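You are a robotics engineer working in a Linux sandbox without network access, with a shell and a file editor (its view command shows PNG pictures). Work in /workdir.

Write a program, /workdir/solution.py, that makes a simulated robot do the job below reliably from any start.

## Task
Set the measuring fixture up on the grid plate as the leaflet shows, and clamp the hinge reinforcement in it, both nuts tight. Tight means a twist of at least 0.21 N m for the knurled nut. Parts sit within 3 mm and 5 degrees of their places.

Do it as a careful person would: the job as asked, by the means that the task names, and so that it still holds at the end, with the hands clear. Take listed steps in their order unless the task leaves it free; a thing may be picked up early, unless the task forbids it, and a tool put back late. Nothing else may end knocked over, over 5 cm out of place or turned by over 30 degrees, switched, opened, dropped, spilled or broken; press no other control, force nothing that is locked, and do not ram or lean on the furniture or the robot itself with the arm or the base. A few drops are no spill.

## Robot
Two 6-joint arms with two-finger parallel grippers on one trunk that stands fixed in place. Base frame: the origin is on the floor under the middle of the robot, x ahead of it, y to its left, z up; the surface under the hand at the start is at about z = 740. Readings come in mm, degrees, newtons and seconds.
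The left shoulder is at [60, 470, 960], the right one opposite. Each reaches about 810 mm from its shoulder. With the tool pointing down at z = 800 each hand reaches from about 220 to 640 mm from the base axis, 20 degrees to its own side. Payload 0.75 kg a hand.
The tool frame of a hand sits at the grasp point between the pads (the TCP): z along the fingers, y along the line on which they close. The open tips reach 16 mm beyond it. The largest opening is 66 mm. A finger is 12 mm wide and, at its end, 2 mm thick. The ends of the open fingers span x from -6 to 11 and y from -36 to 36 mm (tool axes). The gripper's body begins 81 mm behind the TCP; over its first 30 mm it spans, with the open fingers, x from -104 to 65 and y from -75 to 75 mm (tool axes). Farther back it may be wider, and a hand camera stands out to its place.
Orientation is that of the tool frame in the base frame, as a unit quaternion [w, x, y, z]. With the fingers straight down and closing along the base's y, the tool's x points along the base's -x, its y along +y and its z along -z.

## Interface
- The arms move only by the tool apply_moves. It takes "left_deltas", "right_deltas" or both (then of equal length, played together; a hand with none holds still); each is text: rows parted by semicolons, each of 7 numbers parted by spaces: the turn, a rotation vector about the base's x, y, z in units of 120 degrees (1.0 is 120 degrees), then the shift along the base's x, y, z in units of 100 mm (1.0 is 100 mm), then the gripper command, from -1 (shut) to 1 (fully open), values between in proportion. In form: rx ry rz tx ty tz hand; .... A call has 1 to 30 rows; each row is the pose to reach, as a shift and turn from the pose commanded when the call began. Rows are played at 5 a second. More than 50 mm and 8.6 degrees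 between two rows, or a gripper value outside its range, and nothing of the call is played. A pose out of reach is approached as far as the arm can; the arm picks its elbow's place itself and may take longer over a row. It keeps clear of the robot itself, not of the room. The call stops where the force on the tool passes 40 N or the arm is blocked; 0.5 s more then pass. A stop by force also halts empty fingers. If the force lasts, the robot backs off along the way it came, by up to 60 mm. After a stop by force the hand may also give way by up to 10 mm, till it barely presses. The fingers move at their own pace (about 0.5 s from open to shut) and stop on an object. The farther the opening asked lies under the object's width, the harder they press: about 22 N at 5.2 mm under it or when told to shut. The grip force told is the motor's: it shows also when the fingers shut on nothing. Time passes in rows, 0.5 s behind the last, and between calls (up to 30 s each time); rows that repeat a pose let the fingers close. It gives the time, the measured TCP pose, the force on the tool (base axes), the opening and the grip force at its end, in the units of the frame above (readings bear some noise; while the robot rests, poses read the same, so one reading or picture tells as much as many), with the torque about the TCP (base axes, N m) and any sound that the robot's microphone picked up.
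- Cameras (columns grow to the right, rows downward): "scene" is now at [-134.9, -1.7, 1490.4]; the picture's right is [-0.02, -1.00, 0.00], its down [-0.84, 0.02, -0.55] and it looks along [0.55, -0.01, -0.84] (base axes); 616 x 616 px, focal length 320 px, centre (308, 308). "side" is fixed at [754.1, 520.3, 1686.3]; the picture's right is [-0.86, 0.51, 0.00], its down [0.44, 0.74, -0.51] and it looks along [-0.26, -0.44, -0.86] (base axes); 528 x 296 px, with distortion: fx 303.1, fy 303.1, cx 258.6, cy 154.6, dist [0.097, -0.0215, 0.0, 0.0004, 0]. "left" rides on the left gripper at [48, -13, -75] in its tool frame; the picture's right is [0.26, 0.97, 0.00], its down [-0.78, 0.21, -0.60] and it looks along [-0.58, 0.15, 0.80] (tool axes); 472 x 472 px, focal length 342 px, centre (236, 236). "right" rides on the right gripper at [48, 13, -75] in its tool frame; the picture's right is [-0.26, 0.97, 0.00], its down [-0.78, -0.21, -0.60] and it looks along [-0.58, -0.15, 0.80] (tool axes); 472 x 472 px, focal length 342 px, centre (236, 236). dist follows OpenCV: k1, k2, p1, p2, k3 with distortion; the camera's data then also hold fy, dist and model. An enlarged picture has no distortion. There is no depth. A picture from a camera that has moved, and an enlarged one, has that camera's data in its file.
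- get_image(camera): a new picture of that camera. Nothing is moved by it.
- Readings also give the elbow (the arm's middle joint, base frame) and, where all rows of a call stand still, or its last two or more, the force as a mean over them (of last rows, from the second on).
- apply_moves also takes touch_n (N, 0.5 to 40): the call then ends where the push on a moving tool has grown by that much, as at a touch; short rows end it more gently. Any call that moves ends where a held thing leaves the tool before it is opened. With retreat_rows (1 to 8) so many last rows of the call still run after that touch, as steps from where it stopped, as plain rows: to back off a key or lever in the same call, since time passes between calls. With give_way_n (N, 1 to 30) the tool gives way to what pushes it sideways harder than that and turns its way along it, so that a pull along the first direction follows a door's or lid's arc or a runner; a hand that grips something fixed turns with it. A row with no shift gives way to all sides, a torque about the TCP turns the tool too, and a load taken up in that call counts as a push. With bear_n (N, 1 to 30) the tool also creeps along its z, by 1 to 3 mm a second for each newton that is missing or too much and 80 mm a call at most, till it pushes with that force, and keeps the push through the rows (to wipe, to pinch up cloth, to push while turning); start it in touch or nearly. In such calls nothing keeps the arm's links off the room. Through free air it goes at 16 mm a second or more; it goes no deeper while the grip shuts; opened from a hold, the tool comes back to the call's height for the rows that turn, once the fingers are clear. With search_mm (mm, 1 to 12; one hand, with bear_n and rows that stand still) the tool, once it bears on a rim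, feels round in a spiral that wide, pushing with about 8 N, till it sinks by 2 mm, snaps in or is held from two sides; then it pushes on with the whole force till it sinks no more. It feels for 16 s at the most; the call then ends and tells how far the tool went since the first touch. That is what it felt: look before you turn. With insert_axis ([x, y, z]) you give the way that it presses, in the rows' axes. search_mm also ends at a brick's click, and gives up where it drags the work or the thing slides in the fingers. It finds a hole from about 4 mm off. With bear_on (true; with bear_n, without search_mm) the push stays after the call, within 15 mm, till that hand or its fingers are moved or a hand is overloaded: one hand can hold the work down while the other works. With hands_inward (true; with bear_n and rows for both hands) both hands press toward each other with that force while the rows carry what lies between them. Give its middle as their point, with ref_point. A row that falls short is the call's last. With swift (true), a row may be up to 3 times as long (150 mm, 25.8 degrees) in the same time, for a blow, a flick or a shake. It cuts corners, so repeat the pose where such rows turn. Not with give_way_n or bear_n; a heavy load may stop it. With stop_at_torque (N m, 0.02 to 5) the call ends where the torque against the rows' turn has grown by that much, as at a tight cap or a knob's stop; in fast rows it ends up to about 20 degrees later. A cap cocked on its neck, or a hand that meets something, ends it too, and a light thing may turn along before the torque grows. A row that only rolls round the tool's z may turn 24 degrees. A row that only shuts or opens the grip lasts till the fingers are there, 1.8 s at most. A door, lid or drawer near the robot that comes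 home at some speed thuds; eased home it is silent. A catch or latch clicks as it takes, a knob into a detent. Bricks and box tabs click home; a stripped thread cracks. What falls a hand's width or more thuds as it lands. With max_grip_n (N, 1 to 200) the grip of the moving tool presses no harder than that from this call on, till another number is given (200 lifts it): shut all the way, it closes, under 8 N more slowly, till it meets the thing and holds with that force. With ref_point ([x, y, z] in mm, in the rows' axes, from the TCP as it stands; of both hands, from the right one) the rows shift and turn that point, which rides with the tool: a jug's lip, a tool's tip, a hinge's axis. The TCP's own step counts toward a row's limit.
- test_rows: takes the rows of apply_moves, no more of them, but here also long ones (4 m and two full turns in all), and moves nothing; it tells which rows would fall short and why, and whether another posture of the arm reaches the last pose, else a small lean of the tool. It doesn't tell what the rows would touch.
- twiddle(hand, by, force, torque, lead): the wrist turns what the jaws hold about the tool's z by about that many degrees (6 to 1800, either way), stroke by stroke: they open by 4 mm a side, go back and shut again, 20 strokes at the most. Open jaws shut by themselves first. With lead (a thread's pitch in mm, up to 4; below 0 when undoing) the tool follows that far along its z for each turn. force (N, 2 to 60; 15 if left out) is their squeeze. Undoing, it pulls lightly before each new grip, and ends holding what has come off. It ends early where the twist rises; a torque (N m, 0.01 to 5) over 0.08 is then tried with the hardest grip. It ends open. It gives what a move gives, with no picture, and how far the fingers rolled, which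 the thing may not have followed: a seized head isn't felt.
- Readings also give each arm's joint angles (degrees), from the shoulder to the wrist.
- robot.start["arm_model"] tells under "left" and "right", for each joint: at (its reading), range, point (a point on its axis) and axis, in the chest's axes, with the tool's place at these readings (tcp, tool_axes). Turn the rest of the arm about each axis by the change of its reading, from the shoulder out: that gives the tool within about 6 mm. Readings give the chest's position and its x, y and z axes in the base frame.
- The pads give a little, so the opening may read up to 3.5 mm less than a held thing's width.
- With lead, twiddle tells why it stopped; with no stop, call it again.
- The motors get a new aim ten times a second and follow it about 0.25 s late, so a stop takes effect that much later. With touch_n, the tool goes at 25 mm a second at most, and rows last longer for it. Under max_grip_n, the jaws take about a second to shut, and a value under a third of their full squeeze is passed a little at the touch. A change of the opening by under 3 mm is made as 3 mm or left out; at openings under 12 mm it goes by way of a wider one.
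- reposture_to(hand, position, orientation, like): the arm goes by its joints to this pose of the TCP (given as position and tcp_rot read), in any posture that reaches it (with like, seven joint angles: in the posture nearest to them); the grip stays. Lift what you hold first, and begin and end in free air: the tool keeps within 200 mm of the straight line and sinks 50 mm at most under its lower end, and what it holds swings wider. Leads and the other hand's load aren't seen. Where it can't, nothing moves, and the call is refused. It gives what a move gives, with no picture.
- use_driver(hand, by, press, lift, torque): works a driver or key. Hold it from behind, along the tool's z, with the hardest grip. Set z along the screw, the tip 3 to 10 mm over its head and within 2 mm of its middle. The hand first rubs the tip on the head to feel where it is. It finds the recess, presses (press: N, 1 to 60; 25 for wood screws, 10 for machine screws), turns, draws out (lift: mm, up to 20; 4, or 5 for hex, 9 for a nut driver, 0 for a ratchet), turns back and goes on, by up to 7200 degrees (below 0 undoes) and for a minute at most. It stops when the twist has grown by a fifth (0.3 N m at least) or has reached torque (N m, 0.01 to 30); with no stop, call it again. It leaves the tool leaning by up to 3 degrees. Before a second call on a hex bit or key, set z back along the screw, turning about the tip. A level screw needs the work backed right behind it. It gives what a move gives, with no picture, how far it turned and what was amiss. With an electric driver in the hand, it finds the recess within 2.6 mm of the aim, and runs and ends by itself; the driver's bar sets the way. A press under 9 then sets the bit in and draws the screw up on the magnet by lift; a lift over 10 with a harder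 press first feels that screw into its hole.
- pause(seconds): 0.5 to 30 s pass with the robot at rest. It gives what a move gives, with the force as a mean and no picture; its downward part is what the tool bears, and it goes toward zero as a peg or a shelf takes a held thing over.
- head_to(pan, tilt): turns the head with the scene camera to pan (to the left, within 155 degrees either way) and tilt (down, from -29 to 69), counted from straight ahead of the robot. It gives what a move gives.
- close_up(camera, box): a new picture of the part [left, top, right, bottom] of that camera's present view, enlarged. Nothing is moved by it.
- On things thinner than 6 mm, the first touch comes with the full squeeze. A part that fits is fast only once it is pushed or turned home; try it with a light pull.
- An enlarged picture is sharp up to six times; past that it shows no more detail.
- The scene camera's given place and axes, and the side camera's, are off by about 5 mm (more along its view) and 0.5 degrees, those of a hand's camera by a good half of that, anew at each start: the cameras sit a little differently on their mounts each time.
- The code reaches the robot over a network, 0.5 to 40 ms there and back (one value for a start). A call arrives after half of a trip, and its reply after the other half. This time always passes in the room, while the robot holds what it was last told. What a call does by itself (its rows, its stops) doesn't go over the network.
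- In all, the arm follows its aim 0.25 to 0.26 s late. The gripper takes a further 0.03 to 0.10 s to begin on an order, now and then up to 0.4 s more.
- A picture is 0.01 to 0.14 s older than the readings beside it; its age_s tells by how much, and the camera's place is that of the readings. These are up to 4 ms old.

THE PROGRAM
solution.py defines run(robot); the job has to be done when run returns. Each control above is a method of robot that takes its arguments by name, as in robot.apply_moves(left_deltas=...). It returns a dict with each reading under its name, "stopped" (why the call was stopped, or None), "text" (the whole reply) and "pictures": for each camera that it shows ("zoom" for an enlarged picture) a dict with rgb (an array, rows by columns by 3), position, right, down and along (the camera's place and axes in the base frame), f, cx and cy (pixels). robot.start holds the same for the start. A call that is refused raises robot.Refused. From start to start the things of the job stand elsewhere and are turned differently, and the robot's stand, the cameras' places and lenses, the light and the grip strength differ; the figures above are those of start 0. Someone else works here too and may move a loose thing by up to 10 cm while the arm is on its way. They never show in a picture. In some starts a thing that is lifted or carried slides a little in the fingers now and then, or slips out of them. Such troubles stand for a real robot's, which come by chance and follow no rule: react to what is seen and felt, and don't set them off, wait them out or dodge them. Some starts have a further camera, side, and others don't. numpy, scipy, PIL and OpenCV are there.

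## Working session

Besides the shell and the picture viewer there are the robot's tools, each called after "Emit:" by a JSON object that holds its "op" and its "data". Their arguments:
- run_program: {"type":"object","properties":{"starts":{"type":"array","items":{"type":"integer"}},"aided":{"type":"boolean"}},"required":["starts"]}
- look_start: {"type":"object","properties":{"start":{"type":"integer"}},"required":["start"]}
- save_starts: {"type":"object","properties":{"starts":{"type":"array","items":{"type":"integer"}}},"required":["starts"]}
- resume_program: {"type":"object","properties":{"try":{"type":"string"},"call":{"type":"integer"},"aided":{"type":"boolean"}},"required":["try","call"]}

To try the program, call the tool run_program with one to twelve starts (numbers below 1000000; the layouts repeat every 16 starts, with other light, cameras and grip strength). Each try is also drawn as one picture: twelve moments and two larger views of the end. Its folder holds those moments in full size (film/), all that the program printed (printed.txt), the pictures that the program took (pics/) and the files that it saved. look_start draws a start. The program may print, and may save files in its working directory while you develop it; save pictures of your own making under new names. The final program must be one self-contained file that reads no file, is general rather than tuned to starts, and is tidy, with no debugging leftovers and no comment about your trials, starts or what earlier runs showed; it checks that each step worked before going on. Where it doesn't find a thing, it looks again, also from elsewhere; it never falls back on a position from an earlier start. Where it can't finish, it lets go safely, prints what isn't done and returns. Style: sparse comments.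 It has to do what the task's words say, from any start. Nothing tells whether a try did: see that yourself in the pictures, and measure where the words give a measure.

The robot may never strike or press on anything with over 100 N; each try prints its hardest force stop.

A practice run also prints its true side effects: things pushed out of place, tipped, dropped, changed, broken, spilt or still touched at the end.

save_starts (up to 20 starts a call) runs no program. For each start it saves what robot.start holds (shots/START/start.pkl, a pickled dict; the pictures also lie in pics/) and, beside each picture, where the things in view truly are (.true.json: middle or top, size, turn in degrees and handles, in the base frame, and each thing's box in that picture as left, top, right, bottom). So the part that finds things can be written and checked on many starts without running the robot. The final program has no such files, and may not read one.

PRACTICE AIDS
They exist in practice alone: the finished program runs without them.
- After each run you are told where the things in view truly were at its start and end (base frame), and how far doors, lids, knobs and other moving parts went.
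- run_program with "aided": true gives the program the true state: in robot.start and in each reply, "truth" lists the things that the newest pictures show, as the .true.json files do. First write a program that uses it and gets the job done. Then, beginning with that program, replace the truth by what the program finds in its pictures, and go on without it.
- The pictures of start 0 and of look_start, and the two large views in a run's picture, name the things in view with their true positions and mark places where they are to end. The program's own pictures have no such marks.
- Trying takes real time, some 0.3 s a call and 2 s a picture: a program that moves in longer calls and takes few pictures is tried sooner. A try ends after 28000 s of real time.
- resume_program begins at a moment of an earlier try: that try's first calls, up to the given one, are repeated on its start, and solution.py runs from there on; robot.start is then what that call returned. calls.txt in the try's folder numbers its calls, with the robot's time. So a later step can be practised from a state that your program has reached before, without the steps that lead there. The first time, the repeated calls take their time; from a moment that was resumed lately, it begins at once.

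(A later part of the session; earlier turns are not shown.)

```bash
cd /workdir; cat dev/tr.sh; ls runs | tail -14; dev/tr.sh 047_start61 0 999 'TROUBLE|STOP|gone|found|shove|hindrance|CRASH|nudge' | cut -c1-220 | head -60
```

```text
#!/bin/bash
# tr.sh run from to [grep]
grep -v ' ck ' /workdir/runs/$1/trace.txt | awk -v a=${2:-0} -v b=${3:-99999} '$1>=a && $1<=b' | grep -E "${4:-.}" | sed 's/ [0-9]*s / /; s/; the commanded.*//; s/stopped in row//; s/-\?0\.0[0-9]/0/g; s/\(\.[0-9]\)[0-9]\([] ]\|$\)/\1\2/g' | cut -c1-140
046_start30
046_start31
047_start56
047_start57
047_start58
047_start59
047_start60
047_start61
047_start62
047_start63
047_start64
047_start65
047_start66
047_start67
59 found 17 0 ()
307 TROUBLE the rest pad is not where it was
319 TROUBLE the left hand cannot reach
334 TROUBLE the rest pad was missed
342 TROUBLE the rest pad is not where it was
357 found 1 0 ((rest pad [720 212 749] 90))
406 TROUBLE no way was found to take the rest pad
412 TROUBLE no way was found to take the rest pad
418 TROUBLE no way was found to take the rest pad
424 TROUBLE no way was found to take the rest pad
430 TROUBLE no way was found to take the rest pad
```

```bash
cd /workdir; dev/tr.sh 047_start62 0 999 'TROUBLE|STOP|gone|found|shove|hindrance|CRASH|nudge' | cut -c1-220 | head -60; grep -l CRASH runs/047_*/*.txt; wc -l src/*.py
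```

```text
59 found 17 0 ()
62 ===== shove knurled nut 16.2 white spacer [33.5 -58.0 0]
363 TROUBLE the rest pad lies otherwise than thought
428 TROUBLE the locating pin is not where it was
441 gone knurled nut [707 -178 748]
441 found 2 0 ((locating pin [713 411 750] 121) (knurled nut [708 -175 748] 0))
805 STOP  3 (right hand): the force on the tool passed its limit at 40 N (the readings are from after the stop)
838 STOP  7 (right hand): the force on the tool passed its limit at 40 N (the readings are from after the stop)
871 STOP  5 (right hand): the force on the tool passed its limit at 40 N (the readings are from after the stop)
909 STOP  6 (right hand): the force on the tool passed its limit at 40 N (the readings are from after the stop)
930 STOP  4 (right hand): the force on the tool passed its limit at 40 N (the readings are from after the stop)
984 STOP  4 (right hand): the force on the tool passed its limit at 40 N (the readings are from after the stop)
   239 src/a_core.py
   205 src/b_plate.py
   260 src/c_arm.py
   224 src/d_shapes.py
   103 src/e_fit.py
   316 src/f_find.py
   463 src/g_plan.py
   266 src/h_cell.py
   529 src/i_work.py
   264 src/j_job.py
  2869 total
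```

```bash
cd /workdir; dev/tr.sh 047_start61 270 431 | head -90; cat src/j_job.py
```

```text
270 look [-0.2 0 -0.5] 0 0.8
272 settle [-0.3 0.3 0]
274 grasp [7.6 0.2 18.3] 16.6 23.1
277 in hand 0.8 [1.7 0.1 -0.3] [0.4 0.3 -0.1]
277 span (2.86)
279 in hand 0.7 [0 0 0] [0 0 0]
281 settle [0.2 -0.3 0]
283 enter [0 0 0] [0 0 -4.6] 0.2 0.3
284 in hand 0.8 [0.2 0 -0.4] [0 0.6 0]
286 home [-0.6 0.2 -0.6] 0.8 0 [1.7 -2.8 5.1]
287 in hand 0.9 [0 0 0] [-0.1 0.1 0]
287 centre 0 [0.4 -0.4 0.5] [0 0.2 0]
288 centre 0 [0.4 -0.8 1.6] [0 0.2 0]
289 centre 0 [-0.7 0.2 1.8] [0 0.2 0]
290 centre 0 [0.2 -0.2 2.7] [0 0.2 0]
291 in hand 0.4 [1.6 -1.2 -3.1] [0.2 1.2 0]
291 centre 1 [3.8 -0.5 0.3] [0.3 0.2 0]
292 centre 1 [2.9 -0.4 0.2] [0.3 0.2 0]
293 centre 1 [0.3 1.3 -0.3] [0.3 0.2 0]
294 centre 1 [-0.3 1.6 -0.2] [0.3 0.2 0]
296 in hand 0.5 [0.7 0 -0.9] [0 2.9 0]
296 centre 2 [2.0 0.2 -1.2] [0.9 -0.3 0]
297 centre 2 [1.9 -0.6 -1.5] [0.9 -0.3 0]
298 centre 2 [1.7 -0.7 -1.6] [0.9 -0.3 0]
299 centre 2 [0.2 0 -2.0] [0.9 -0.3 0]
300 wide 0.5 0.8 (4.8 3.67)
300 in hand 0.8 [-2.5 1.3 5.2] [-0.5 5.5 0.3]
300 centre 3 [-2.4 0 0.9] [1.3 -0.3 0]
301 centre 3 [-3.0 0.5 1.2] [1.3 -0.3 0]
302 centre 3 [-1.7 0 1.6] [1.3 -0.3 0]
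303 centre 3 [-1.2 -0.5 1.7] [1.3 -0.3 0]
307 look [-5.2 3.2 0.1] 0.4 0.1
307 TROUBLE the rest pad is not where it was
310 inspect rest pad [-4.3 1.2 6.6] 135.3 29.5 0.4
314 ===== rest pad 9.7 ((left 20)) 0
316 look [0.7 0 -0.3] -5.9 0.5
319 look [1.4 -0.4 -4.5] -5.0 0.4
319 TROUBLE the left hand cannot reach
325 ===== rest pad 9.1 ((left 20)) 0
327 look [3.6 -0.6 -2.7] 5.7 0.3
330 look [0.3 0.9 1.3] 4.9 0.5
332 settle [0 0.2 -0.3]
334 grasp [-2.9 0.6 18.6] 0 18.0
334 TROUBLE the rest pad was missed
340 ===== rest pad 10.3 ((left 15)) 0
342 look [8.0 18.1 0.2] 4.6 0.2
342 TROUBLE the rest pad is not where it was
345 inspect rest pad [-4.0 1.1 6.2] 134.2 29.5 0.4
357 found 1 0 ((rest pad [720 212 749] 90))
359 inspect rest pad [0.4 0.6 0.1] 1.7 90.2 0.8
359 ===== rest pad 2.5 ((left 30)) 0
361 look [0.7 0.1 -0.6] -1.3 0.8
364 look [-0.3 0.2 -0.2] -0.9 0.7
366 settle [-1.6 1.1 -1.1]
368 settle [0.7 -0.6 0.5]
370 grasp [3.9 -0.3 17.9] 16.6 22.7
373 in hand 0.7 [-0.2 0 -1.0] [0 0 0]
373 span (7.00)
375 in hand 0.7 [0 0 -0.1] [-0.2 0.2 0.1]
377 settle [0.5 -0.6 0]
379 settle [-0.9 0.5 0]
381 settle [-0.3 0.2 0]
383 enter [0 0 0] [0 -0.5 -4.4] 0.1 0.8
384 in hand 0.9 [0.2 0 -0.3] [0 0.2 0]
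386 home [-1.0 -0.5 0.3] 0 0.2 [2.6 -2.3 5.7]
387 in hand 0.9 [0 0 0] [0 0 0]
387 centre 0 [1.0 0.2 -0.4] [-0.1 -0.4 -0.1]
388 centre 0 [1.2 -0.2 0.3] [-0.1 -0.4 -0.1]
389 centre 0 [-0.2 -0.4 -0.3] [-0.1 -0.4 -0.1]
390 centre 0 [-0.2 -0.6 0.3] [-0.1 -0.4 -0.1]
392 in hand 0.9 [0 0 0] [0 0 0]
392 centre 1 [0.7 0 0.5] [0.6 0 0]
393 centre 1 [0.4 0.4 0.3] [0.6 0 0]
394 centre 1 [0.2 0.4 0.2] [0.6 0 0]
395 centre 1 [0.2 0.5 0.2] [0.6 0 0]
397 in hand 0.9 [0 0 0] [0 0 0]
397 centre 2 [0.3 0.3 0.3] [1.0 -0.3 0]
400 look [0.5 0 -0.2] -0.2 0.8
406 inspect rest pad [-1.9 1.5 0.3] 0.6 90.2 0.5
406 TROUBLE no way was found to take the rest pad
412 inspect rest pad [-0.2 0.9 0] 1.6 90.1 0.8
412 TROUBLE no way was found to take the rest pad
418 inspect rest pad [0 0.6 0.2] 1.8 90.2 0.8
418 TROUBLE no way was found to take the rest pad
424 inspect rest pad [0.4 0.2 0] 17.5 90 0.8
424 TROUBLE no way was found to take the rest pad
430 inspect rest pad [0 0.6 0] 1.6 90.2 0.8
430 TROUBLE no way was found to take the rest pad


# ---------------------------------------------------------------- the job

@dataclass(eq=False)
class Step:
    """A part's place in the plate's frame, how deep it is set in, and from how high it is let go."""
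    shape: Shape
    place: tuple
    depth: float
    drop: float


STEPS = [Step(GOLD, (25, 75, -14), 14, 3), Step(GOLD, (-25, 75, -14), 14, 3),
         Step(BLUE, (25, -75, -14), 14, 3), Step(BLUE, (-25, -75, -14), 14, 3),
         Step(PAD, (25, 75, 20), 10, 3), Step(PAD, (25, -75, 40), 10, 3),
         Step(PIN, (-25, 75, 20), 10, 3), Step(PIN, (-25, -75, 40), 10, 3),
         Step(BLACK_SPACER, (75, 75, 0), 62, 2.5), Step(WHITE_SPACER, (75, -75, 0), 82, 2.5),
         Step(HINGE, (0, 0, 40), 13, 1.5),
         Step(FINGER, (75, 75, 42), 20, 1.5), Step(FINGER, (75, -75, 62), 20, 1.5),
         Step(NUT, (75, 75, 52), 10, 0), Step(NUT, (75, -75, 72), 10, 0),
         Step(SPHERE, (-75, 125, -14), 14, 3), Step(SPHERE, (-75, -125, -14), 14, 3)]
PATIENCE = 20
FAULTS = (Trouble, ArithmeticError, LookupError, ValueError, cv2.error)


class Job:
    def __init__(self, robot):
        self.cell = Cell(robot)
        self.rig, self.worker, self.trouble, self.lost = self.cell.rig, None, None, []
        self.tightened, self.corrections, self.clamps_checked = {}, collections.Counter(), False
        self.reachable, self.strandings, self.mishap = set(), dict.fromkeys(PARTS, 0), np.array([530, 0, TABLE])

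    def seat(self, step):
        return self.cell.plate * Pose(step.place)

    def part_at(self, step):
        """The part that has been set in a step's place, if any."""
        return next((thing for thing in self.cell.things if thing.placed and thing.shape is step.shape
                     and norm((thing.pose.p - self.seat(step).p)[:2]) < 5), None)

    def open_steps(self):
        return [step for step in STEPS if not self.part_at(step) or (step.shape is NUT and step not in self.tightened)]

    def goal(self, step):
        seat = self.seat(step)
        bearing = (HINGE, FINGER) if step.shape in (FINGER, NUT) else ()
        seats = tuple(thing for thing in self.cell.things
                      if thing.placed and (thing.distance(seat.p) < 3 or thing.shape in bearing))
        return Stop(seat.raised(step.drop), step.depth - step.drop, 0, step.drop, seats)

    def to_come(self, before=None):
        """The parts of the fixture that are yet to be set, up to a step."""
        return [Thing(step.shape, self.seat(step), placed=True)
                for step in itertools.takewhile(lambda step: step is not before, self.open_steps())
                if not self.part_at(step)]

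    def stranded(self):
        """A loose part that would be hard to take once the fixture has grown."""
        fixed, loose = split_loose(self.cell.things)
        for part in (part for part in loose if part not in self.reachable):
            self.reachable.add(part)
            last = [step for step in STEPS if step.shape is part.shape][-1]
            now, later = (Planner(self.rig, part, things).best_at(starts_of(part, things), 14)[0]
                          for things in (fixed, fixed + self.to_come(last)))
            if later > min(now + 3, 14) and last is not self.open_steps()[0]:
                self.reachable.remove(part)
                return part
        return None

    def aside(self, part, room=()):
        """The way to a free place on the table, out of the room that another part needs."""
        others = self.cell.others(part) + self.to_come() + list(room)
        return plan(self.rig, part, self.cell.things, table_stops(part.shape, others, 8))

    def stack(self, thing):
        """A part of the fixture, and those that are set over it."""
        parts, stack = [part for part in map(self.part_at, STEPS) if part], [thing]
        for part in parts[parts.index(thing) + 1:]:
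            stack += [part] * any(overlaps(Thing(below.shape, below.pose.raised(6)), part) for below in stack)
        return stack

    def hindrance(self, part):
        """What has to come off the fixture first, for a hand to get at a loose part."""
        parts = [thing for thing in map(self.part_at, STEPS) if thing]
        near = sorted(parts, key=lambda thing: thing.distance(part.middle))[:5]
        stacks = [set(self.stack(thing)) for thing in near if thing.distance(part.middle) < 70]
        stacks += [a | b for a, b in itertools.combinations(stacks, 2) if not (a <= b or b <= a)]
        for removed in sorted(stacks, key=len):
            things = self.cell.others(*removed)
            if all(thing.shape is not NUT for thing in removed) and movable(self.rig, part, things):
                return max(removed, key=parts.index)
        return None

    def first_move(self, ways):
        """What to do first on the best of these ways: a part and its leg."""
        way, room = min(ways, key=lambda way: way.cost), []
        for _ in range(3):
            if not way.legs:
                break
            if not way.blockers:
                trace("=====", way.part.shape.name, way.cost, [(leg.hand, round(180 - leg.place.lean)) for leg in way.legs], way.legs[0].start.skew)  # dev
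                return way.part, way.legs[0]
            room += way.room
            ways = [self.aside(blocker, room) for blocker in way.blockers]
            way = min(ways, key=lambda way: way.cost)
        for stuck in ways:
            way = plan_shove(self.rig, stuck.part, self.cell.things)
            if way.legs:
                trace("===== shove", stuck.part.shape.name, way.cost, way.part.shape.name, way.legs[0].stop.shove)  # dev
                return way.part, way.legs[0]
        for stuck in ways:
            self.cell.verify(stuck.part)
            hindrance = self.hindrance(stuck.part) if stuck.part.vouched else None
            if hindrance:
                trace("===== hindrance", stuck.part.shape.name, hindrance.shape.name, hindrance.middle)  # dev
                hindrance.placed = False
                self.reachable.discard(stuck.part)
                return self.first_move([self.aside(hindrance)])
        raise Stuck("no way was found to take the %s" % way.part.shape.name)

    def choose(self, step, goal):
        for part in self.cell.things:
            if part.shape is HINGE and part.loose and part.depth:
                return self.first_move([self.aside(part)])
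        part = self.stranded()
        if part:
            self.strandings[part.shape] += 1
            try:
                if self.strandings[part.shape] < 10:
                    return self.first_move([self.aside(part)])
            except Trouble:
                self.reachable.add(part)
        ways, loose = [], [thing for thing in self.cell.things if thing.shape is step.shape and thing.loose]
        for part in sorted(loose, key=lambda thing: -thing.pose.p[1] * np.sign(step.place[1])):
            ways.append(plan(self.rig, part, self.cell.things, [goal]))
            if ways[-1].cost < 7.5:
                break
        if not ways:
            self.lost = []
            raise Stuck("no %s was found" % step.shape.name)
        return self.first_move(ways)

    def accept(self, step, part):
        part.placed, part.vouched = True, False
        if step.shape is not NUT:
            part.pose, part.depth = self.seat(step), step.depth

    def set_part(self, step):
        """Does the next move toward having the step's part in its place."""
        for part in self.cell.things:
            if part.loose and part.shape is step.shape and agree(step.shape, part.pose, self.seat(step)):
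                return self.accept(step, part)
        goal = self.goal(step)
        part, leg = self.choose(step, goal)
        self.reachable.discard(part)
        self.worker = (NutRunner if leg.stop is goal and step.shape is NUT else Worker)(self.cell, leg.hand, part)
        if self.worker.move(leg) and leg.stop is goal:
            self.accept(step, part)

    def finger_is_true(self, step):
        """Looks at the finger under a step's nut; one that has turned is to be set anew, and its nut tightened again."""
        finger = self.part_at(STEPS[STEPS.index(step) - 2])
        seen = self.cell.inspect(finger, [finger.pose * Pose(R=rz(yaw)) for yaw in range(-40, 41, 10) if yaw])
        if seen is None or apart(FINGER, seen.pose, finger.pose)[1] < 3.3 + 0.5 * self.corrections[step]:
            return True
        self.corrections[step] += 1
        finger.pose, finger.placed = Pose(finger.pose.p, rz(seen.pose.yaw)), False
        self.tightened.pop(step, None)
        return False

    def clamp(self, step):
        if self.finger_is_true(step):
            self.worker = NutRunner(self.cell, "left", self.part_at(step))
            self.tightened[step] = self.worker.run_down(self.seat(step))

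    def look_at_seat(self, step):
        """A part that has left the hand may have come down in or over its place."""
        seat = self.seat(step)
        guesses = [seat.raised(rise) for rise in range(5, min(step.depth, 20) + 1, 5)] + cocked(step.shape, seat)
        guesses += [seat * Pose(R=rz(yaw)) for yaw in range(-180, 180, 15) if step.shape is FINGER]
        seen = self.cell.inspect(Thing(step.shape, seat), guesses)
        if seen and (step.shape is HINGE or (seen.score > 0.45 and norm((seen.pose.p - seat.p)[:2]) < 4)):
            seen.pose, seen.depth = upright_like(seen.pose, step.shape, seat), step.depth
            seen.placed, seen.vouched = step.shape is NUT, True
            self.cell.things.append(seen)

    def look_at_seats(self):
        """Looks for each newly missing part at its next place."""
        empty = [step for step in self.open_steps() if not self.part_at(step)]
        for shape in dict.fromkeys(self.cell.missing()):
            if self.cell.missing().count(shape) > self.lost.count(shape):
                self.look_at_seat(next(step for step in empty if step.shape is shape))

    def take_stock(self):
        """Backs out of the last trouble, and brings the picture of the table up to date."""
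        cell, worker, trouble = self.cell, self.worker, self.trouble
        self.worker = self.trouble = None
        if isinstance(trouble, Surprise):
            return
        if worker and trouble:
            self.mishap = worker.arm.tool.p
            worker.arm.setbacks.append(worker.arm.tool)
            worker.back_out()
            if isinstance(trouble, Absent):
                (cell.verify if worker.part.placed else cell.disown)(worker.part)
            if norm(self.mishap - cell.plate.p) < 200:
                self.look_at_seats()
        cell.refresh()
        self.look_at_seats()
        if cell.missing() and cell.missing() != self.lost:
            cell.search(self.mishap)
        self.lost = cell.missing()

    def work(self):
        tries = collections.Counter()
        while tries[len(self.open_steps())] < PATIENCE:
            tries[len(self.open_steps())] += 1
            try:
                self.take_stock()
                checkpoint(self)  # dev
                steps = self.open_steps()
                if steps and steps[0].shape is SPHERE and not self.clamps_checked:
                    self.clamps_checked = all([self.finger_is_true(step) for step in STEPS if step.shape is NUT])
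                elif steps:
                    (self.clamp if self.part_at(steps[0]) else self.set_part)(steps[0])
                else:
                    return
            except FAULTS as trouble:
                trace("TROUBLE", str(trouble) if isinstance(trouble, Trouble) else "CRASH " + _tb.format_exc().replace("\n", "|"))  # dev
                self.trouble = trouble
                tries[len(self.open_steps())] += 3 * isinstance(trouble, Stuck)

    def leave(self):
        """Lets go of everything, and takes the hands clear."""
        with contextlib.suppress(*FAULTS):
            if self.worker:
                self.worker.back_out()
        with contextlib.suppress(*FAULTS):
            self.cell.park()

    def report(self):
        steps = self.open_steps()
        for step in steps:
            side = "left " if step.place[1] > 0 else "right " if step.place[1] < 0 else ""
            print("Not done: the %s%s is not %s." % (side, step.shape.name, "tight" if self.part_at(step) else "in its place"))
        if steps and self.trouble:
            print("The last trouble: %s." % self.trouble)
        if not all(self.tightened.values()):
            print("A nut is down and was turned with the whole grip, but its twist was not felt.")
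        if not steps:
            print("The fixture is set up and the hinge reinforcement is clamped.")


def run(robot):
    robot = Recorder(robot)  # dev
    job = Job(robot)
    try:
        job.cell.prepare()
        job.work()
    except FAULTS as trouble:
        job.trouble = trouble
    job.leave()
    job.report()
```

```bash
cd /workdir; cat src/i_work.py
```

```text
# ---------------------------------------------------------------- taking and placing

PINCH = np.array([2.5, 0, 8])
LIFTING_TORQUE = 8.6
PROBES = np.vstack([[0, 0, 0], circle(1.2, count=6)[[3, 0, 2, 4, 1, 5]], circle(2.3, count=8)[[4, 0, 2, 6, 3, 5, 1, 7]]])


class Worker:
    """One hand's work with one part."""

    def __init__(self, cell, hand, part):
        self.cell, self.rig, self.arm, self.hand = cell, cell.rig, cell.arms[hand], hand
        self.part, self.shape = part, part.shape
        self.load, self.width, self.free_level = None, 0.0, 0.0

    def surroundings(self):
        near = [thing for thing in self.cell.others(self.part) if thing.distance(self.arm.tool.p) < 210]
        return near + jaws(self.arm.tool, self.arm.gap)

    def look_at_part(self, reach, anew=False):
        """The part's pose as seen within reach of where it was; anew, in whatever way it may rest."""
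        part, shape, known = self.part, self.shape, self.surroundings()
        view = self.cell.close_up(self.hand, part.pose(shape.corners), reach + 2)
        if share_shown(part, view, known) < 0.3:
            trace("hidden", share_shown(part, view, known), view=view, things=[part])  # dev
            return part.pose
        seen, others = find_near(part, view, known, reach), []
        if anew and part.depth and seen.score < 0.6:
            others = [find_near(Thing(shape, pose), view, known, 3) for pose in cocked(shape, part.pose)]
        elif anew and not part.depth and (seen.score < 0.6 or part.pose.lean > 45):
            other = explain(shape, view.project(part.pose(key_point(shape))), view, known + [Thing(PLATE, self.cell.plate)])
            others = [judge(shape, other.pose, view, known, CLOSELY)]
        seen = max([seen] + others, key=lambda thing: thing.score + (thing is seen) * (0.15 if part.depth else 0.04))
        if anew and shape is PIN:
            other = judge(shape, end_for_end(seen.pose), view, known, CLOSELY)
            seen = other if other.score > max(seen.score + 0.1, 0.5) else seen
        trace("look", seen.middle - part.middle, wrap(seen.pose.yaw - part.pose.yaw), seen.score, view=view, things=[seen])  # dev
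        if seen.score < SEEN:
            raise Absent("the %s is not where it was" % shape.name)
        pose = upright_like(seen.pose, shape, part.pose)
        shift, spin = seen.middle - part.middle, turn_of(pose.R @ part.pose.R.T)
        part.depth = max(seen.depth, part.depth * (norm(shift[:2]) < 6))
        if abs(shift[2]) < 3 and norm(spin[:2]) < 4:
            part.pose = part.pose.turned(rz(spin[2]), part.middle).shifted(shift * [1, 1, 0])
        else:
            part.pose = pose
        return pose

    def way_in(self, stop, tool):
        """The shift from the tool's place at a stop to where the open hand comes from."""
        hover = Planner(self.rig, self.part, self.cell.things).approach(stop, self.hand, tool, self.width)[1]
        return (hover or tool.raised(0.8 * HOVER)).p - tool.p

    def grasp(self, leg):
        arm, planned, self.width = self.arm, self.part.pose, leg.hold.width
        relative, back = planned.inv() * leg.pick, self.way_in(leg.start, leg.pick)
        self.cell.park(but=self.hand)
        self.cell.go(arm, arm.joints(leg.pick.shifted(back)))
        seen = self.look_at_part(20, anew=True)
        distance, angle = apart(self.shape, seen, planned)
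        if distance > 8 or angle > 10 or arm.joints(seen * relative, 0.3 * SPARE) is None:
            raise Surprise("the %s lies otherwise than thought" % self.shape.name)
        arm.opening, way, self.free_level = leg.start.opening(self.width), -unit(back), leg.pick.p[2] + 30
        arm.glide((seen * relative).shifted(0.75 * back))
        arm.glide((seen * relative).shifted(-24 * way), 8)
        seen = self.look_at_part(5)
        miss = arm.settle((seen * relative).shifted(-3 * way), PINCH, way, 1.0)
        if miss > 4 or arm.advance(PINCH, (seen * relative)(PINCH), way)[0] > 2.5:
            raise Trouble("the hand does not get down to the %s" % self.shape.name)
        self.close(seen * planned.inv() * leg.start.pose)

    def close(self, pose):
        """Shuts the jaws on the part, which comes to about this pose, centred between them."""
        arm, held = self.arm, self.arm.tool.inv() * pose
        arm.grip(*np.arange(arm.opening - 6, self.width, -4), 0)
        trace("grasp", held(self.shape.middle), arm.gap, arm.squeeze)  # dev
        if abs(arm.gap + 1.2 - self.width) > 3.5:
            raise Trouble("the %s was missed" % self.shape.name)
        centre = self.shape.middle * [0, 0, 1] if self.shape is not HINGE else [0, 6, 10]
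        self.load = Thing(self.shape, held.shifted([0, -held(centre)[1], 0]), 0.0)
        self.free_level, arm.burden = arm.tool.p[2] + self.part.depth + 25, MASSES.get(self.shape, 0.0)

    def draw_in(self):
        """Draws a heavy load along the table, to where the arm is strong enough to lift it."""
        arm, options = self.arm, []
        obstacles = Obstacles([thing for thing in self.cell.others(self.part) if thing.distance(arm.tool.p) < 330])
        for swing in (0, -25, 25, -50, 50):
            way = -rz(azimuth_from(self.hand, arm.tool.p) + swing)[:, 0]
            for distance in range(0, 80, 4):
                tool = arm.tool.shifted(distance * way)
                q, bodies = arm.joints(tool), hand_bodies(self.hand, tool, arm.gap) + [Thing(self.shape, tool * self.load.pose)]
                if q is None or (distance and obstacles.clearance(bodies, 6, table=False) < 5):
                    break
                options.append((max(gravity_torques(self.hand, q)[1], LIFTING_TORQUE) + distance / 500, distance * way))
        by = min(options, key=lambda option: option[0])[1]
        if by.any():
            burden, arm.burden = arm.burden, 0.0
            arm.glide(arm.tool.shifted(by), 2)
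            arm.burden = burden
            trace("drawn", by, gravity_torques(self.hand, arm.q)[1], arm.force)  # dev

    def lift(self):
        """Takes the load up; returns whether it is still held well."""
        grasped = self.load.pose
        if self.shape is HINGE and not self.part.depth:
            self.draw_in()
        else:
            self.arm.glide(self.arm.tool.raised(self.part.depth + 8), 4)
        self.arm.hoist(self.free_level + 5 - self.arm.tool.p[2])
        self.look_in_hand()
        spans = [bearing_span(self.load.pose(face)) for _, width, face, _, _ in handles(self.shape) if width == self.width]
        trace("span", spans)  # dev
        return max(spans, default=9) > 3 or apart(self.shape, self.load.pose, grasped)[0] < 2.5

    def slid(self, pose, view, hiding):
        """The likeliest poses of the load if it has slid or tipped between the pads."""
        tool, shape, found = self.arm.tool, self.shape, []
        sight, part = unit(pose(shape.middle) - view.pose.p), chip(view, pose(shape.middle), shape.size + 16, 2.2)
        for depth, tip in itertools.product(np.arange(-12, 13, 3), np.arange(-24, 25, 6)):
            start = pose.turned(turn(tool.R[:, 1] * tip), tool(PINCH)).shifted(depth * sight)
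            score, moved = slide(shape, start, part, 11, hiding, level=False)
            aside = (moved.p - start.p) @ tool.R[:, 1] + depth * sight @ tool.R[:, 1]
            found.append((score - 0.002 * aside ** 2, moved.shifted(-0.5 * aside * tool.R[:, 1])))
        return [pose for _, pose in sorted(found, key=lambda item: -item[0])[:4]]

    def look_in_hand(self):
        """Finds how the load sits in the jaws; returns the picture."""
        tool, shape, hiding = self.arm.tool, self.shape, self.surroundings()
        if self.arm.gap < self.width - 6:
            raise Trouble("the %s has left the hand" % shape.name)
        known = tool * self.load.pose
        view = self.cell.close_up(self.hand, known(shape.corners), 13)
        usual = 0.9 * outline(shape, known, view, hiding)[3].sum() + 1

        def fit(pose, prior):
            pose, score = refine(shape, pose, chip(view, pose(shape.middle), shape.size + 4, 9), (1.5, 1, 1.5, 1, 5, 1),
                                 hiding, prior, tool.R, prior.local(tool(PINCH)))
            return pose, score * min(1, outline(shape, pose, view, hiding)[3].sum() / usual) ** 0.6

        near = slide(shape, known, chip(view, known(shape.middle), shape.size + 8, 3), 4, hiding, level=False)[1]
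        pose, score = fit(near, known)
        for _ in range(3):
            other, better = max((fit(start, start) for start in self.slid(pose, view, hiding)), key=lambda item: item[1])
            if better < score + 0.06:
                break
            trace("wide", score, better, apart(shape, other, pose))  # dev
            pose, score = other, better
        held = upright_like(tool.inv() * pose, shape, self.load.pose)
        pivot = self.load.pose.local(PINCH)  # dev
        trace("in hand", score, held(pivot) - self.load.pose(pivot), turn_of(held.R @ self.load.pose.R.T),  # dev
              view=view, things=[Thing(shape, pose)])  # dev
        if score < SEEN:
            raise Trouble("the %s is not seen in the hand" % shape.name)
        self.load.pose = held
        return view

    def holding_at(self, pose):
        """The tool's pose that brings the load to a pose."""
        return pose * self.load.pose.inv()

    def offset(self, goal):
        return goal.inv() * self.arm.tool * self.load.pose

    def carry(self, goal, depth):
        self.free_level = 0.0
        self.cell.go(self.arm, self.arm.joints(self.holding_at(goal.raised(depth + 16))), self.load, [self.part])
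        self.free_level = self.arm.tool.p[2]
        self.look_in_hand()

    def probes(self, goal):
        """The goal, then places around it."""
        return [goal.shifted(probe) for probe in PROBES @ rz(azimuth_from(self.hand, goal.p)).T]

    def enter(self, goal, depth):
        """Feels the load into its hole, or over its stud or pins."""
        arm = self.arm
        for probe in self.probes(goal):
            arm.settle(self.holding_at(probe.raised(depth + 3)), self.load.pose.p, -UP)
            left, _ = arm.advance(self.load.pose.p, goal.p + UP * (depth - 4.5), -UP, 3.5)
            trace("enter", probe.p - goal.p, self.offset(goal).p - UP * depth, self.offset(goal).lean, _)  # dev
            if left < 1.3:
                self.look_in_hand()
                if self.offset(goal).p[2] < depth - 2 and self.offset(goal).lean < 6:
                    return
            arm.glide(self.holding_at(goal.raised(depth + 14)), 6)
            self.look_in_hand()
        raise Trouble("the %s does not go in" % self.shape.name)

    def sink(self, goal, press):
        """Takes the entered load down to the goal."""
        arm = self.arm
        arm.shift(-UP * max(self.offset(goal).p[2] - 4, 0))
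        left, lead = arm.advance(self.load.pose.p, goal.p, -UP, press)
        trace("home", self.offset(goal).p, self.offset(goal).lean, lead, arm.force)  # dev
        if left > 3:
            raise Trouble("the %s sticks" % self.shape.name)
        if lead > press:
            arm.shift(UP * lead)

    def centre(self, goal, columns):
        """Takes the load's peg off the wall of its hole, from which a light part jumps when it is let go."""
        for _ in range(4):
            view, axis = self.look_in_hand(), goal.p
            hiding = jaws(self.arm.tool, self.arm.gap) + [Thing(self.shape, self.arm.tool * self.load.pose)]
            for column in columns:
                seen = judge(column.shape, column.pose, view, hiding, (1, 1, 0.3, 0.2, 0.2, 0.2))
                axis = axis + (seen.middle - column.middle) * (seen.score > SEEN)
            for trims in range(4):
                miss = axis - self.arm.tool(self.load.pose.p)
                trace("centre", _, miss, axis - goal.p)  # dev
                if norm(miss[:2]) < (0.3 if trims else 0.5):
                    break
                self.arm.trim(miss)
            if not trims:
                break

    def set_down(self, goal):
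        """Takes the load straight down until it bears."""
        self.arm.glide(self.holding_at(goal.raised(4)), 6)
        _, lead = self.arm.advance(self.load.pose.p, goal.p - 2.5 * UP, -UP, 1.5)
        trace("down", self.offset(goal).p, self.offset(goal).lean, lead)  # dev
        self.arm.shift(UP * lead)

    def release(self, stop):
        """Lets go and withdraws."""
        self.part.pose, self.part.depth, self.part.vouched = stop.seat, stop.depth + stop.drop, False
        self.load, self.arm.burden = None, 0.0
        self.arm.grip(self.width + JAW_PLAY)
        self.arm.glide(self.arm.tool.shifted(self.way_in(stop, self.arm.tool)), 10)
        self.free_level = 0.0

    def check(self):
        """Whether the part rests as it was meant to."""
        meant = self.part.pose
        if agree(self.shape, self.look_at_part(5, anew=True), meant):
            self.part.pose = meant
        return self.part.pose is meant

    def adapted(self, leg):
        """The leg, with a new posture of the hand if the load has moved in the jaws."""
        shift, angle = apart(self.shape, self.load.pose, leg.place.inv() * leg.stop.pose)
        if shift > 6 or angle > 9:
            trace("adapted", shift, angle)  # dev
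            leg = self.best_leg([leg.stop], leg.stop.toll + BLOCKED)
        return leg

    def best_leg(self, stops, limit=np.inf):
        """The best way to bring the load, as it is held, to one of the stops."""
        planner = Planner(self.rig, self.part, self.cell.things, [Hold(self.load.pose.inv(), self.width, 0)])
        leg = planner.best_at(stops, limit, self.hand)[1]
        if leg is None:
            raise Trouble("the %s cannot be set down as it is held" % self.shape.name)
        return leg

    def bring(self, leg):
        """Carries the load to over the leg's end; returns its pose at that end."""
        for _ in range(3):
            leg = self.adapted(leg)
            goal = upright_like(leg.stop.pose, self.shape, leg.place * self.load.pose)
            self.carry(goal, leg.stop.depth)
            if self.adapted(leg) is leg:
                return goal
        raise Trouble("the %s keeps turning in the hand" % self.shape.name)

    def place(self, leg):
        stop, goal = leg.stop, self.bring(leg)
        if not stop.depth:
            self.set_down(goal)
        else:
            self.enter(goal, stop.depth)
            self.sink(goal.raised(0 if stop.drop else 1.5), 4 if self.shape in (PAD, PIN) else 7)
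            if self.shape in (PAD, PIN):
                self.centre(goal, [thing for thing in stop.seats if thing.shape in (GOLD, BLUE)])
        self.release(stop)
        return self.check()

    def straighten(self, stop):
        """Turns the load about its stud into its place."""
        aim = stop.seat
        for _ in range(4):
            self.arm.glide(self.holding_at(aim), 2)
            aim = aim * Pose(R=rz(-self.offset(stop.seat).yaw))
            trace("straighten", self.offset(stop.seat).yaw, self.arm.force)  # dev
            if abs(self.offset(stop.seat).yaw) < 1:
                break
        self.release(stop)
        return self.check()

    def shove(self, leg):
        """Pushes another part along the table with the load."""
        arm, stop = self.arm, leg.stop
        start = upright_like(stop.pose, self.shape, leg.place * self.load.pose)
        self.carry(start, 5)
        arm.settle(self.holding_at(start), self.load.pose.p, -UP, 1.0)
        arm.glide(self.holding_at(start.shifted(stop.shove)), 3)
        stop.shoved.pose = stop.shoved.pose.shifted(stop.shove - 7 * unit(stop.shove))
        arm.glide(arm.tool.shifted(-5 * unit(stop.shove)), 3)
        arm.glide(arm.tool.raised(25))
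        self.put_down()

    def nudge(self, leg):
        """Pushes the part along the table with the shut fingertips."""
        arm, planned, shove = self.arm, self.part.pose, leg.stop.shove
        self.cell.park(but=self.hand)
        self.cell.go(arm, arm.joints(leg.pick.raised(45)))
        seen = self.look_at_part(20, anew=True)
        if max(apart(self.shape, seen, planned)) > 5:
            raise Surprise("the %s lies otherwise than thought" % self.shape.name)
        start = leg.pick.shifted((seen(self.shape.middle) - planned(self.shape.middle)) * [1, 1, 0])
        arm.grip(0)
        self.free_level = leg.pick.p[2] + 45
        arm.glide(start.raised(20))
        arm.settle(start.raised(8), TIP, -UP, 1.0)
        arm.advance(TIP, start(TIP), -UP)
        self.cell.forget(self.part)
        arm.glide(start.shifted(shove), 3)
        trace("nudged", arm.tool.p - start.p - shove)  # dev
        self.rise()
        arm.grip(OPEN / 2)

    def put_down(self):
        """Sets the load down at a free place."""
        self.look_in_hand()
        others = self.cell.others(self.part)
        Worker.place(self, self.best_leg(table_stops(self.shape, others, 8) + hole_stops(self.shape, others, self.cell.plate)))

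    def move(self, leg):
        """Does a leg of the part's way; returns whether the part rests at its end."""
        if leg.hold is None:
            return self.nudge(leg)
        self.grasp(leg)
        if self.shape is FINGER and self.part.depth and norm(self.part.pose.p - leg.stop.seat.p) < 8:
            return self.straighten(leg.stop)
        if not self.lift():
            Worker.place(self, Leg(leg.hand, leg.hold, None, leg.pick, None, leg.start))
            raise Surprise("the %s slid in the hand" % self.shape.name)
        return self.shove(leg) if leg.stop.shoved else self.place(leg)

    def rise(self):
        if self.arm.tool.p[2] < self.free_level - 2:
            self.arm.glide(self.arm.tool.raised(self.free_level - self.arm.tool.p[2]), 5)
        if self.arm.tool.p[2] < self.free_level - 12:
            raise Trouble("the %s hand is held back" % self.hand)

    def back_out(self):
        """After trouble, leaves the hand empty and free."""
        arm = self.arm
        for _ in range(4):
            if not self.load or arm.gap < self.width - 6:
                break
            try:
                self.rise()
                self.put_down()
            except Trouble:
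                trace("TROUBLE again", _tb.format_exc(0).strip()[-70:])  # dev
                arm.setbacks.append(arm.tool)
        if self.load and arm.gap > self.width - 6:
            self.lower()
        if self.load:
            self.cell.forget(self.part)
            self.load, arm.burden = None, 0.0
        arm.grip(max(arm.opening, arm.gap + JAW_PLAY, self.width + JAW_PLAY))
        with contextlib.suppress(Trouble):
            self.rise()

    def lower(self):
        """Takes the load straight down onto whatever is below."""
        with contextlib.suppress(Trouble):
            self.arm.glide(self.arm.tool.raised(-6), 2)
            for _ in range(6):
                if self.arm.advance(PINCH, UP * TABLE, -UP, 7)[1] > 7:
                    break


# ---------------------------------------------------------------- running a nut down its stud

PITCH, KNURL, STRIDE, TIGHT = 1.25, 28.0, 4.0, 0.21


def wrench_hold(tilt):
    """The tool's pose in the nut's frame for turning it, the fingertips clear of what it clamps."""
    R = tool_axes(0, tilt)
    tool = Pose(-R @ [2.5, 0, 10], R)
    return tool.raised(5.5 - tool(EXTREMES[:4])[:, 2].min())


class NutRunner(Worker):
    """Turns a nut by strokes of the leaning hand about the stud."""

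    def swing(self, seat, hand, hold, heights):
        """The longest run of the nut's turns, falling, through which a hand can follow it in this hold."""
        arm = self.cell.arms[hand]
        obstacles = Obstacles([thing for thing in self.cell.others(self.part) if thing.distance(seat.p) < 330])
        centre = azimuth_from(hand, seat.p) - heading(hold.R[:, 2] if abs(hold.R[2, 2]) < 0.99 else -hold.R[:, 0])

        def free(angle):
            tools = [Pose(seat.p + UP * height, rz(angle)) * hold for height in heights]
            q = arm.joints(tools[0], SPARE)
            if q is None or q[2] < 49 or q[4] < 14 or abs(q[[3, 5]]).max() > 150:
                return False
            bodies = [hand_bodies(hand, tool, KNURL + JAW_PLAY) for tool in tools]
            return all(obstacles.clearance(body[2:], 6) > 5 and obstacles.clearance(body[:2], 4) > 3 for body in bodies)

        angles = centre + np.arange(60, -61, -STRIDE)
        return max((list(run) for ok, run in itertools.groupby(angles, free) if ok), key=len, default=[])

    def arc(self, seat, hold, angles, height):
        poses = [Pose(seat.p + UP * (height + PITCH * (angle - angles[0]) / 360), rz(angle)) * hold for angle in angles]
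        path = [q for q in map(self.arm.joints, poses) if q is not None]
        if len(path) < 3:
            raise Trouble("the %s hand cannot turn the nut" % self.hand)
        return path

    def place(self, leg):
        """Starts the nut on its thread."""
        seat, height = leg.stop.pose, leg.stop.depth
        now = (self.adapted(leg).place * self.load.pose).yaw
        angles = self.swing(seat, self.hand, self.load.pose.inv(), [height - 2])
        angles = angles if len(angles) > 3 else now + np.arange(10, -11, -STRIDE)
        trace("swing", len(angles))  # dev
        goal = Pose(seat.p, rz(angles[0]))
        self.carry(goal, height)
        return self.start(goal, height, angles)

    def start(self, goal, height, angles):
        """Presses the nut on and turns it, until a light pull leaves it there."""
        arm = self.arm
        for probe in self.probes(goal):
            arm.settle(self.holding_at(probe.raised(height + 3)), self.load.pose.p, -UP)
            arm.advance(self.load.pose.p, goal.p + UP * (height - 4), -UP)
            arm.follow(self.arc(probe, self.load.pose.inv(), angles, height - 3))
            arm.follow(arm.line(arm.tool.raised(4), 2))
            self.look_in_hand()
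            trace("pulled", self.offset(goal).p - UP * height, arm.force)  # dev
            if self.offset(goal).p[2] < height - 0.5:
                arm.glide(arm.tool.raised(-1), 2)
                self.release(Stop(goal.raised(self.offset(goal).p[2])))
                self.part.depth = 4
                return True
            arm.glide(arm.tool.raised(12), 4)
        raise Trouble("the nut does not take its thread")

    def best_swing(self, seat):
        """The hand, hold and turns for the longest strokes."""
        def merit(way):
            hand, hold, angles = way
            tool = Pose(seat.p, rz(np.mean(angles or [0]))) * hold
            return min(len(angles), 22) + hold.lean / 30 - self.cell.arms[hand].misgivings(tool.p, tool.R)

        return max(((hand, hold, self.swing(seat, hand, hold, [0, 8]))
                    for hand in SIDE for hold in map(wrench_hold, (25, 30, 35, *range(38, 60, 2)))), key=merit)

    def height(self, seat):
        """How high the nut stands over its seat, by a look."""
        view = self.cell.close_up(self.hand, self.part.pose(NUT.corners), 10)
        hiding = self.surroundings()
        seen = max((judge(NUT, seat.raised(rise), view, hiding, (0.6, 0.6, 3, 0.1, 0.1, 0.1)) for rise in range(11)),
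                   key=lambda thing: thing.score)
        trace("nut", seen.pose.p - seat.p, seen.score, view=view, things=[seen])  # dev
        if seen.score < SEEN:
            raise Absent("the nut is not seen on its stud")
        self.part.pose = seat.raised(max(seen.pose.p[2] - seat.p[2], 0))
        return self.part.pose.p[2] - seat.p[2]

    def stroke(self, seat, hold, angles, height, **options):
        """Grips, turns, lets go and swings back; returns how far the hand turned and whether the twist stopped it."""
        arm, path = self.arm, self.arc(seat, hold, angles, height)
        arm.grip(0)
        if abs(arm.gap + 1.2 - KNURL) > 3.5:
            raise Trouble("the nut was missed")
        before = arm.tool
        stopped = arm.follow(path[1:], **options)
        turned = -turn_of(arm.tool.R @ before.R.T)[2]
        trace("stroke", (arm.tool * hold.inv()).p - seat.p - UP * height, turned, arm.moment[2], arm.force, arm.gap, arm.squeeze)  # dev
        arm.grip(KNURL + JAW_PLAY)
        if arm.follow([q for q, angle in zip(path, angles) if angles[0] - angle < max(turned - 2, 1)][::-1]):
            raise Trouble("the %s hand was stopped" % self.hand)
        return turned, "torque" in (stopped or "")

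    def spin(self, seat, hold, angles, height, drop):
        """Strokes for the nut to sink by drop, or until it keeps resisting."""
        sunk, stalls = 0.0, 0
        while sunk < drop and stalls < 3:
            turned, stalled = self.stroke(seat, hold, angles, max(height - sunk, 0), stop_at_torque=0.3)
            sunk, stalls = sunk + PITCH * max(turned, 10) / 360, (stalls + 1) * stalled

    def tighten(self, seat, hold, angles):
        """Turns with the whole grip until the nut meets the wanted twist twice running."""
        for _ in range(4):
            for _ in range(4):
                self.stroke(seat, hold, angles, 0)
            if all(self.stroke(seat, hold, angles, 0, stop_at_torque=TIGHT)[1] for _ in range(2)):
                return True
        return False

    def take_position(self, seat):
        """Brings the open jaws around the nut; returns the hold and the turns of a stroke."""
        self.hand, hold, angles = self.best_swing(seat)
        trace("strokes", self.hand, 180 - hold.lean, len(angles))  # dev
        if len(angles) < 4:
            raise Trouble("no hand has room to turn the nut")
        arm = self.arm = self.cell.arms[self.hand]
        first = Pose(self.part.pose.p, rz(angles[0])) * hold
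        self.cell.park(but=self.hand)
        self.cell.go(arm, arm.joints(first.raised(30)))
        arm.opening, self.free_level = KNURL + JAW_PLAY, first.p[2] + 30
        arm.glide(first.raised(20), 8)
        arm.glide(first, 4)
        stretched = min(q[2] for q in self.arc(seat, hold, angles, 0)) < 53
        return hold, np.linspace(angles[0], angles[-1], len(angles) if stretched else len(angles) // 2 + 1)

    def run_down(self, seat):
        """Turns the nut down to its seat and tight; returns whether the twist was felt."""
        hold, angles = self.take_position(seat)
        heights = [self.height(seat)]
        while heights[-1] > 1.5:
            self.spin(seat, hold, angles, heights[-1], min(2.5, heights[-1] - 0.5))
            heights.append(self.height(seat))
            if len(heights) > 3 and heights[-4] - heights[-1] < 1:
                self.part.placed = heights[-1] < 8.5
                raise Trouble("the nut does not go down")
        self.spin(seat, hold, angles, heights[-1], heights[-1] + 0.5)
        felt = self.tighten(seat, hold, angles[angles > angles[0] - 50])
        if self.height(seat) > 1.5:
            raise Trouble("the nut is not down")
        self.rise()
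        return felt
```

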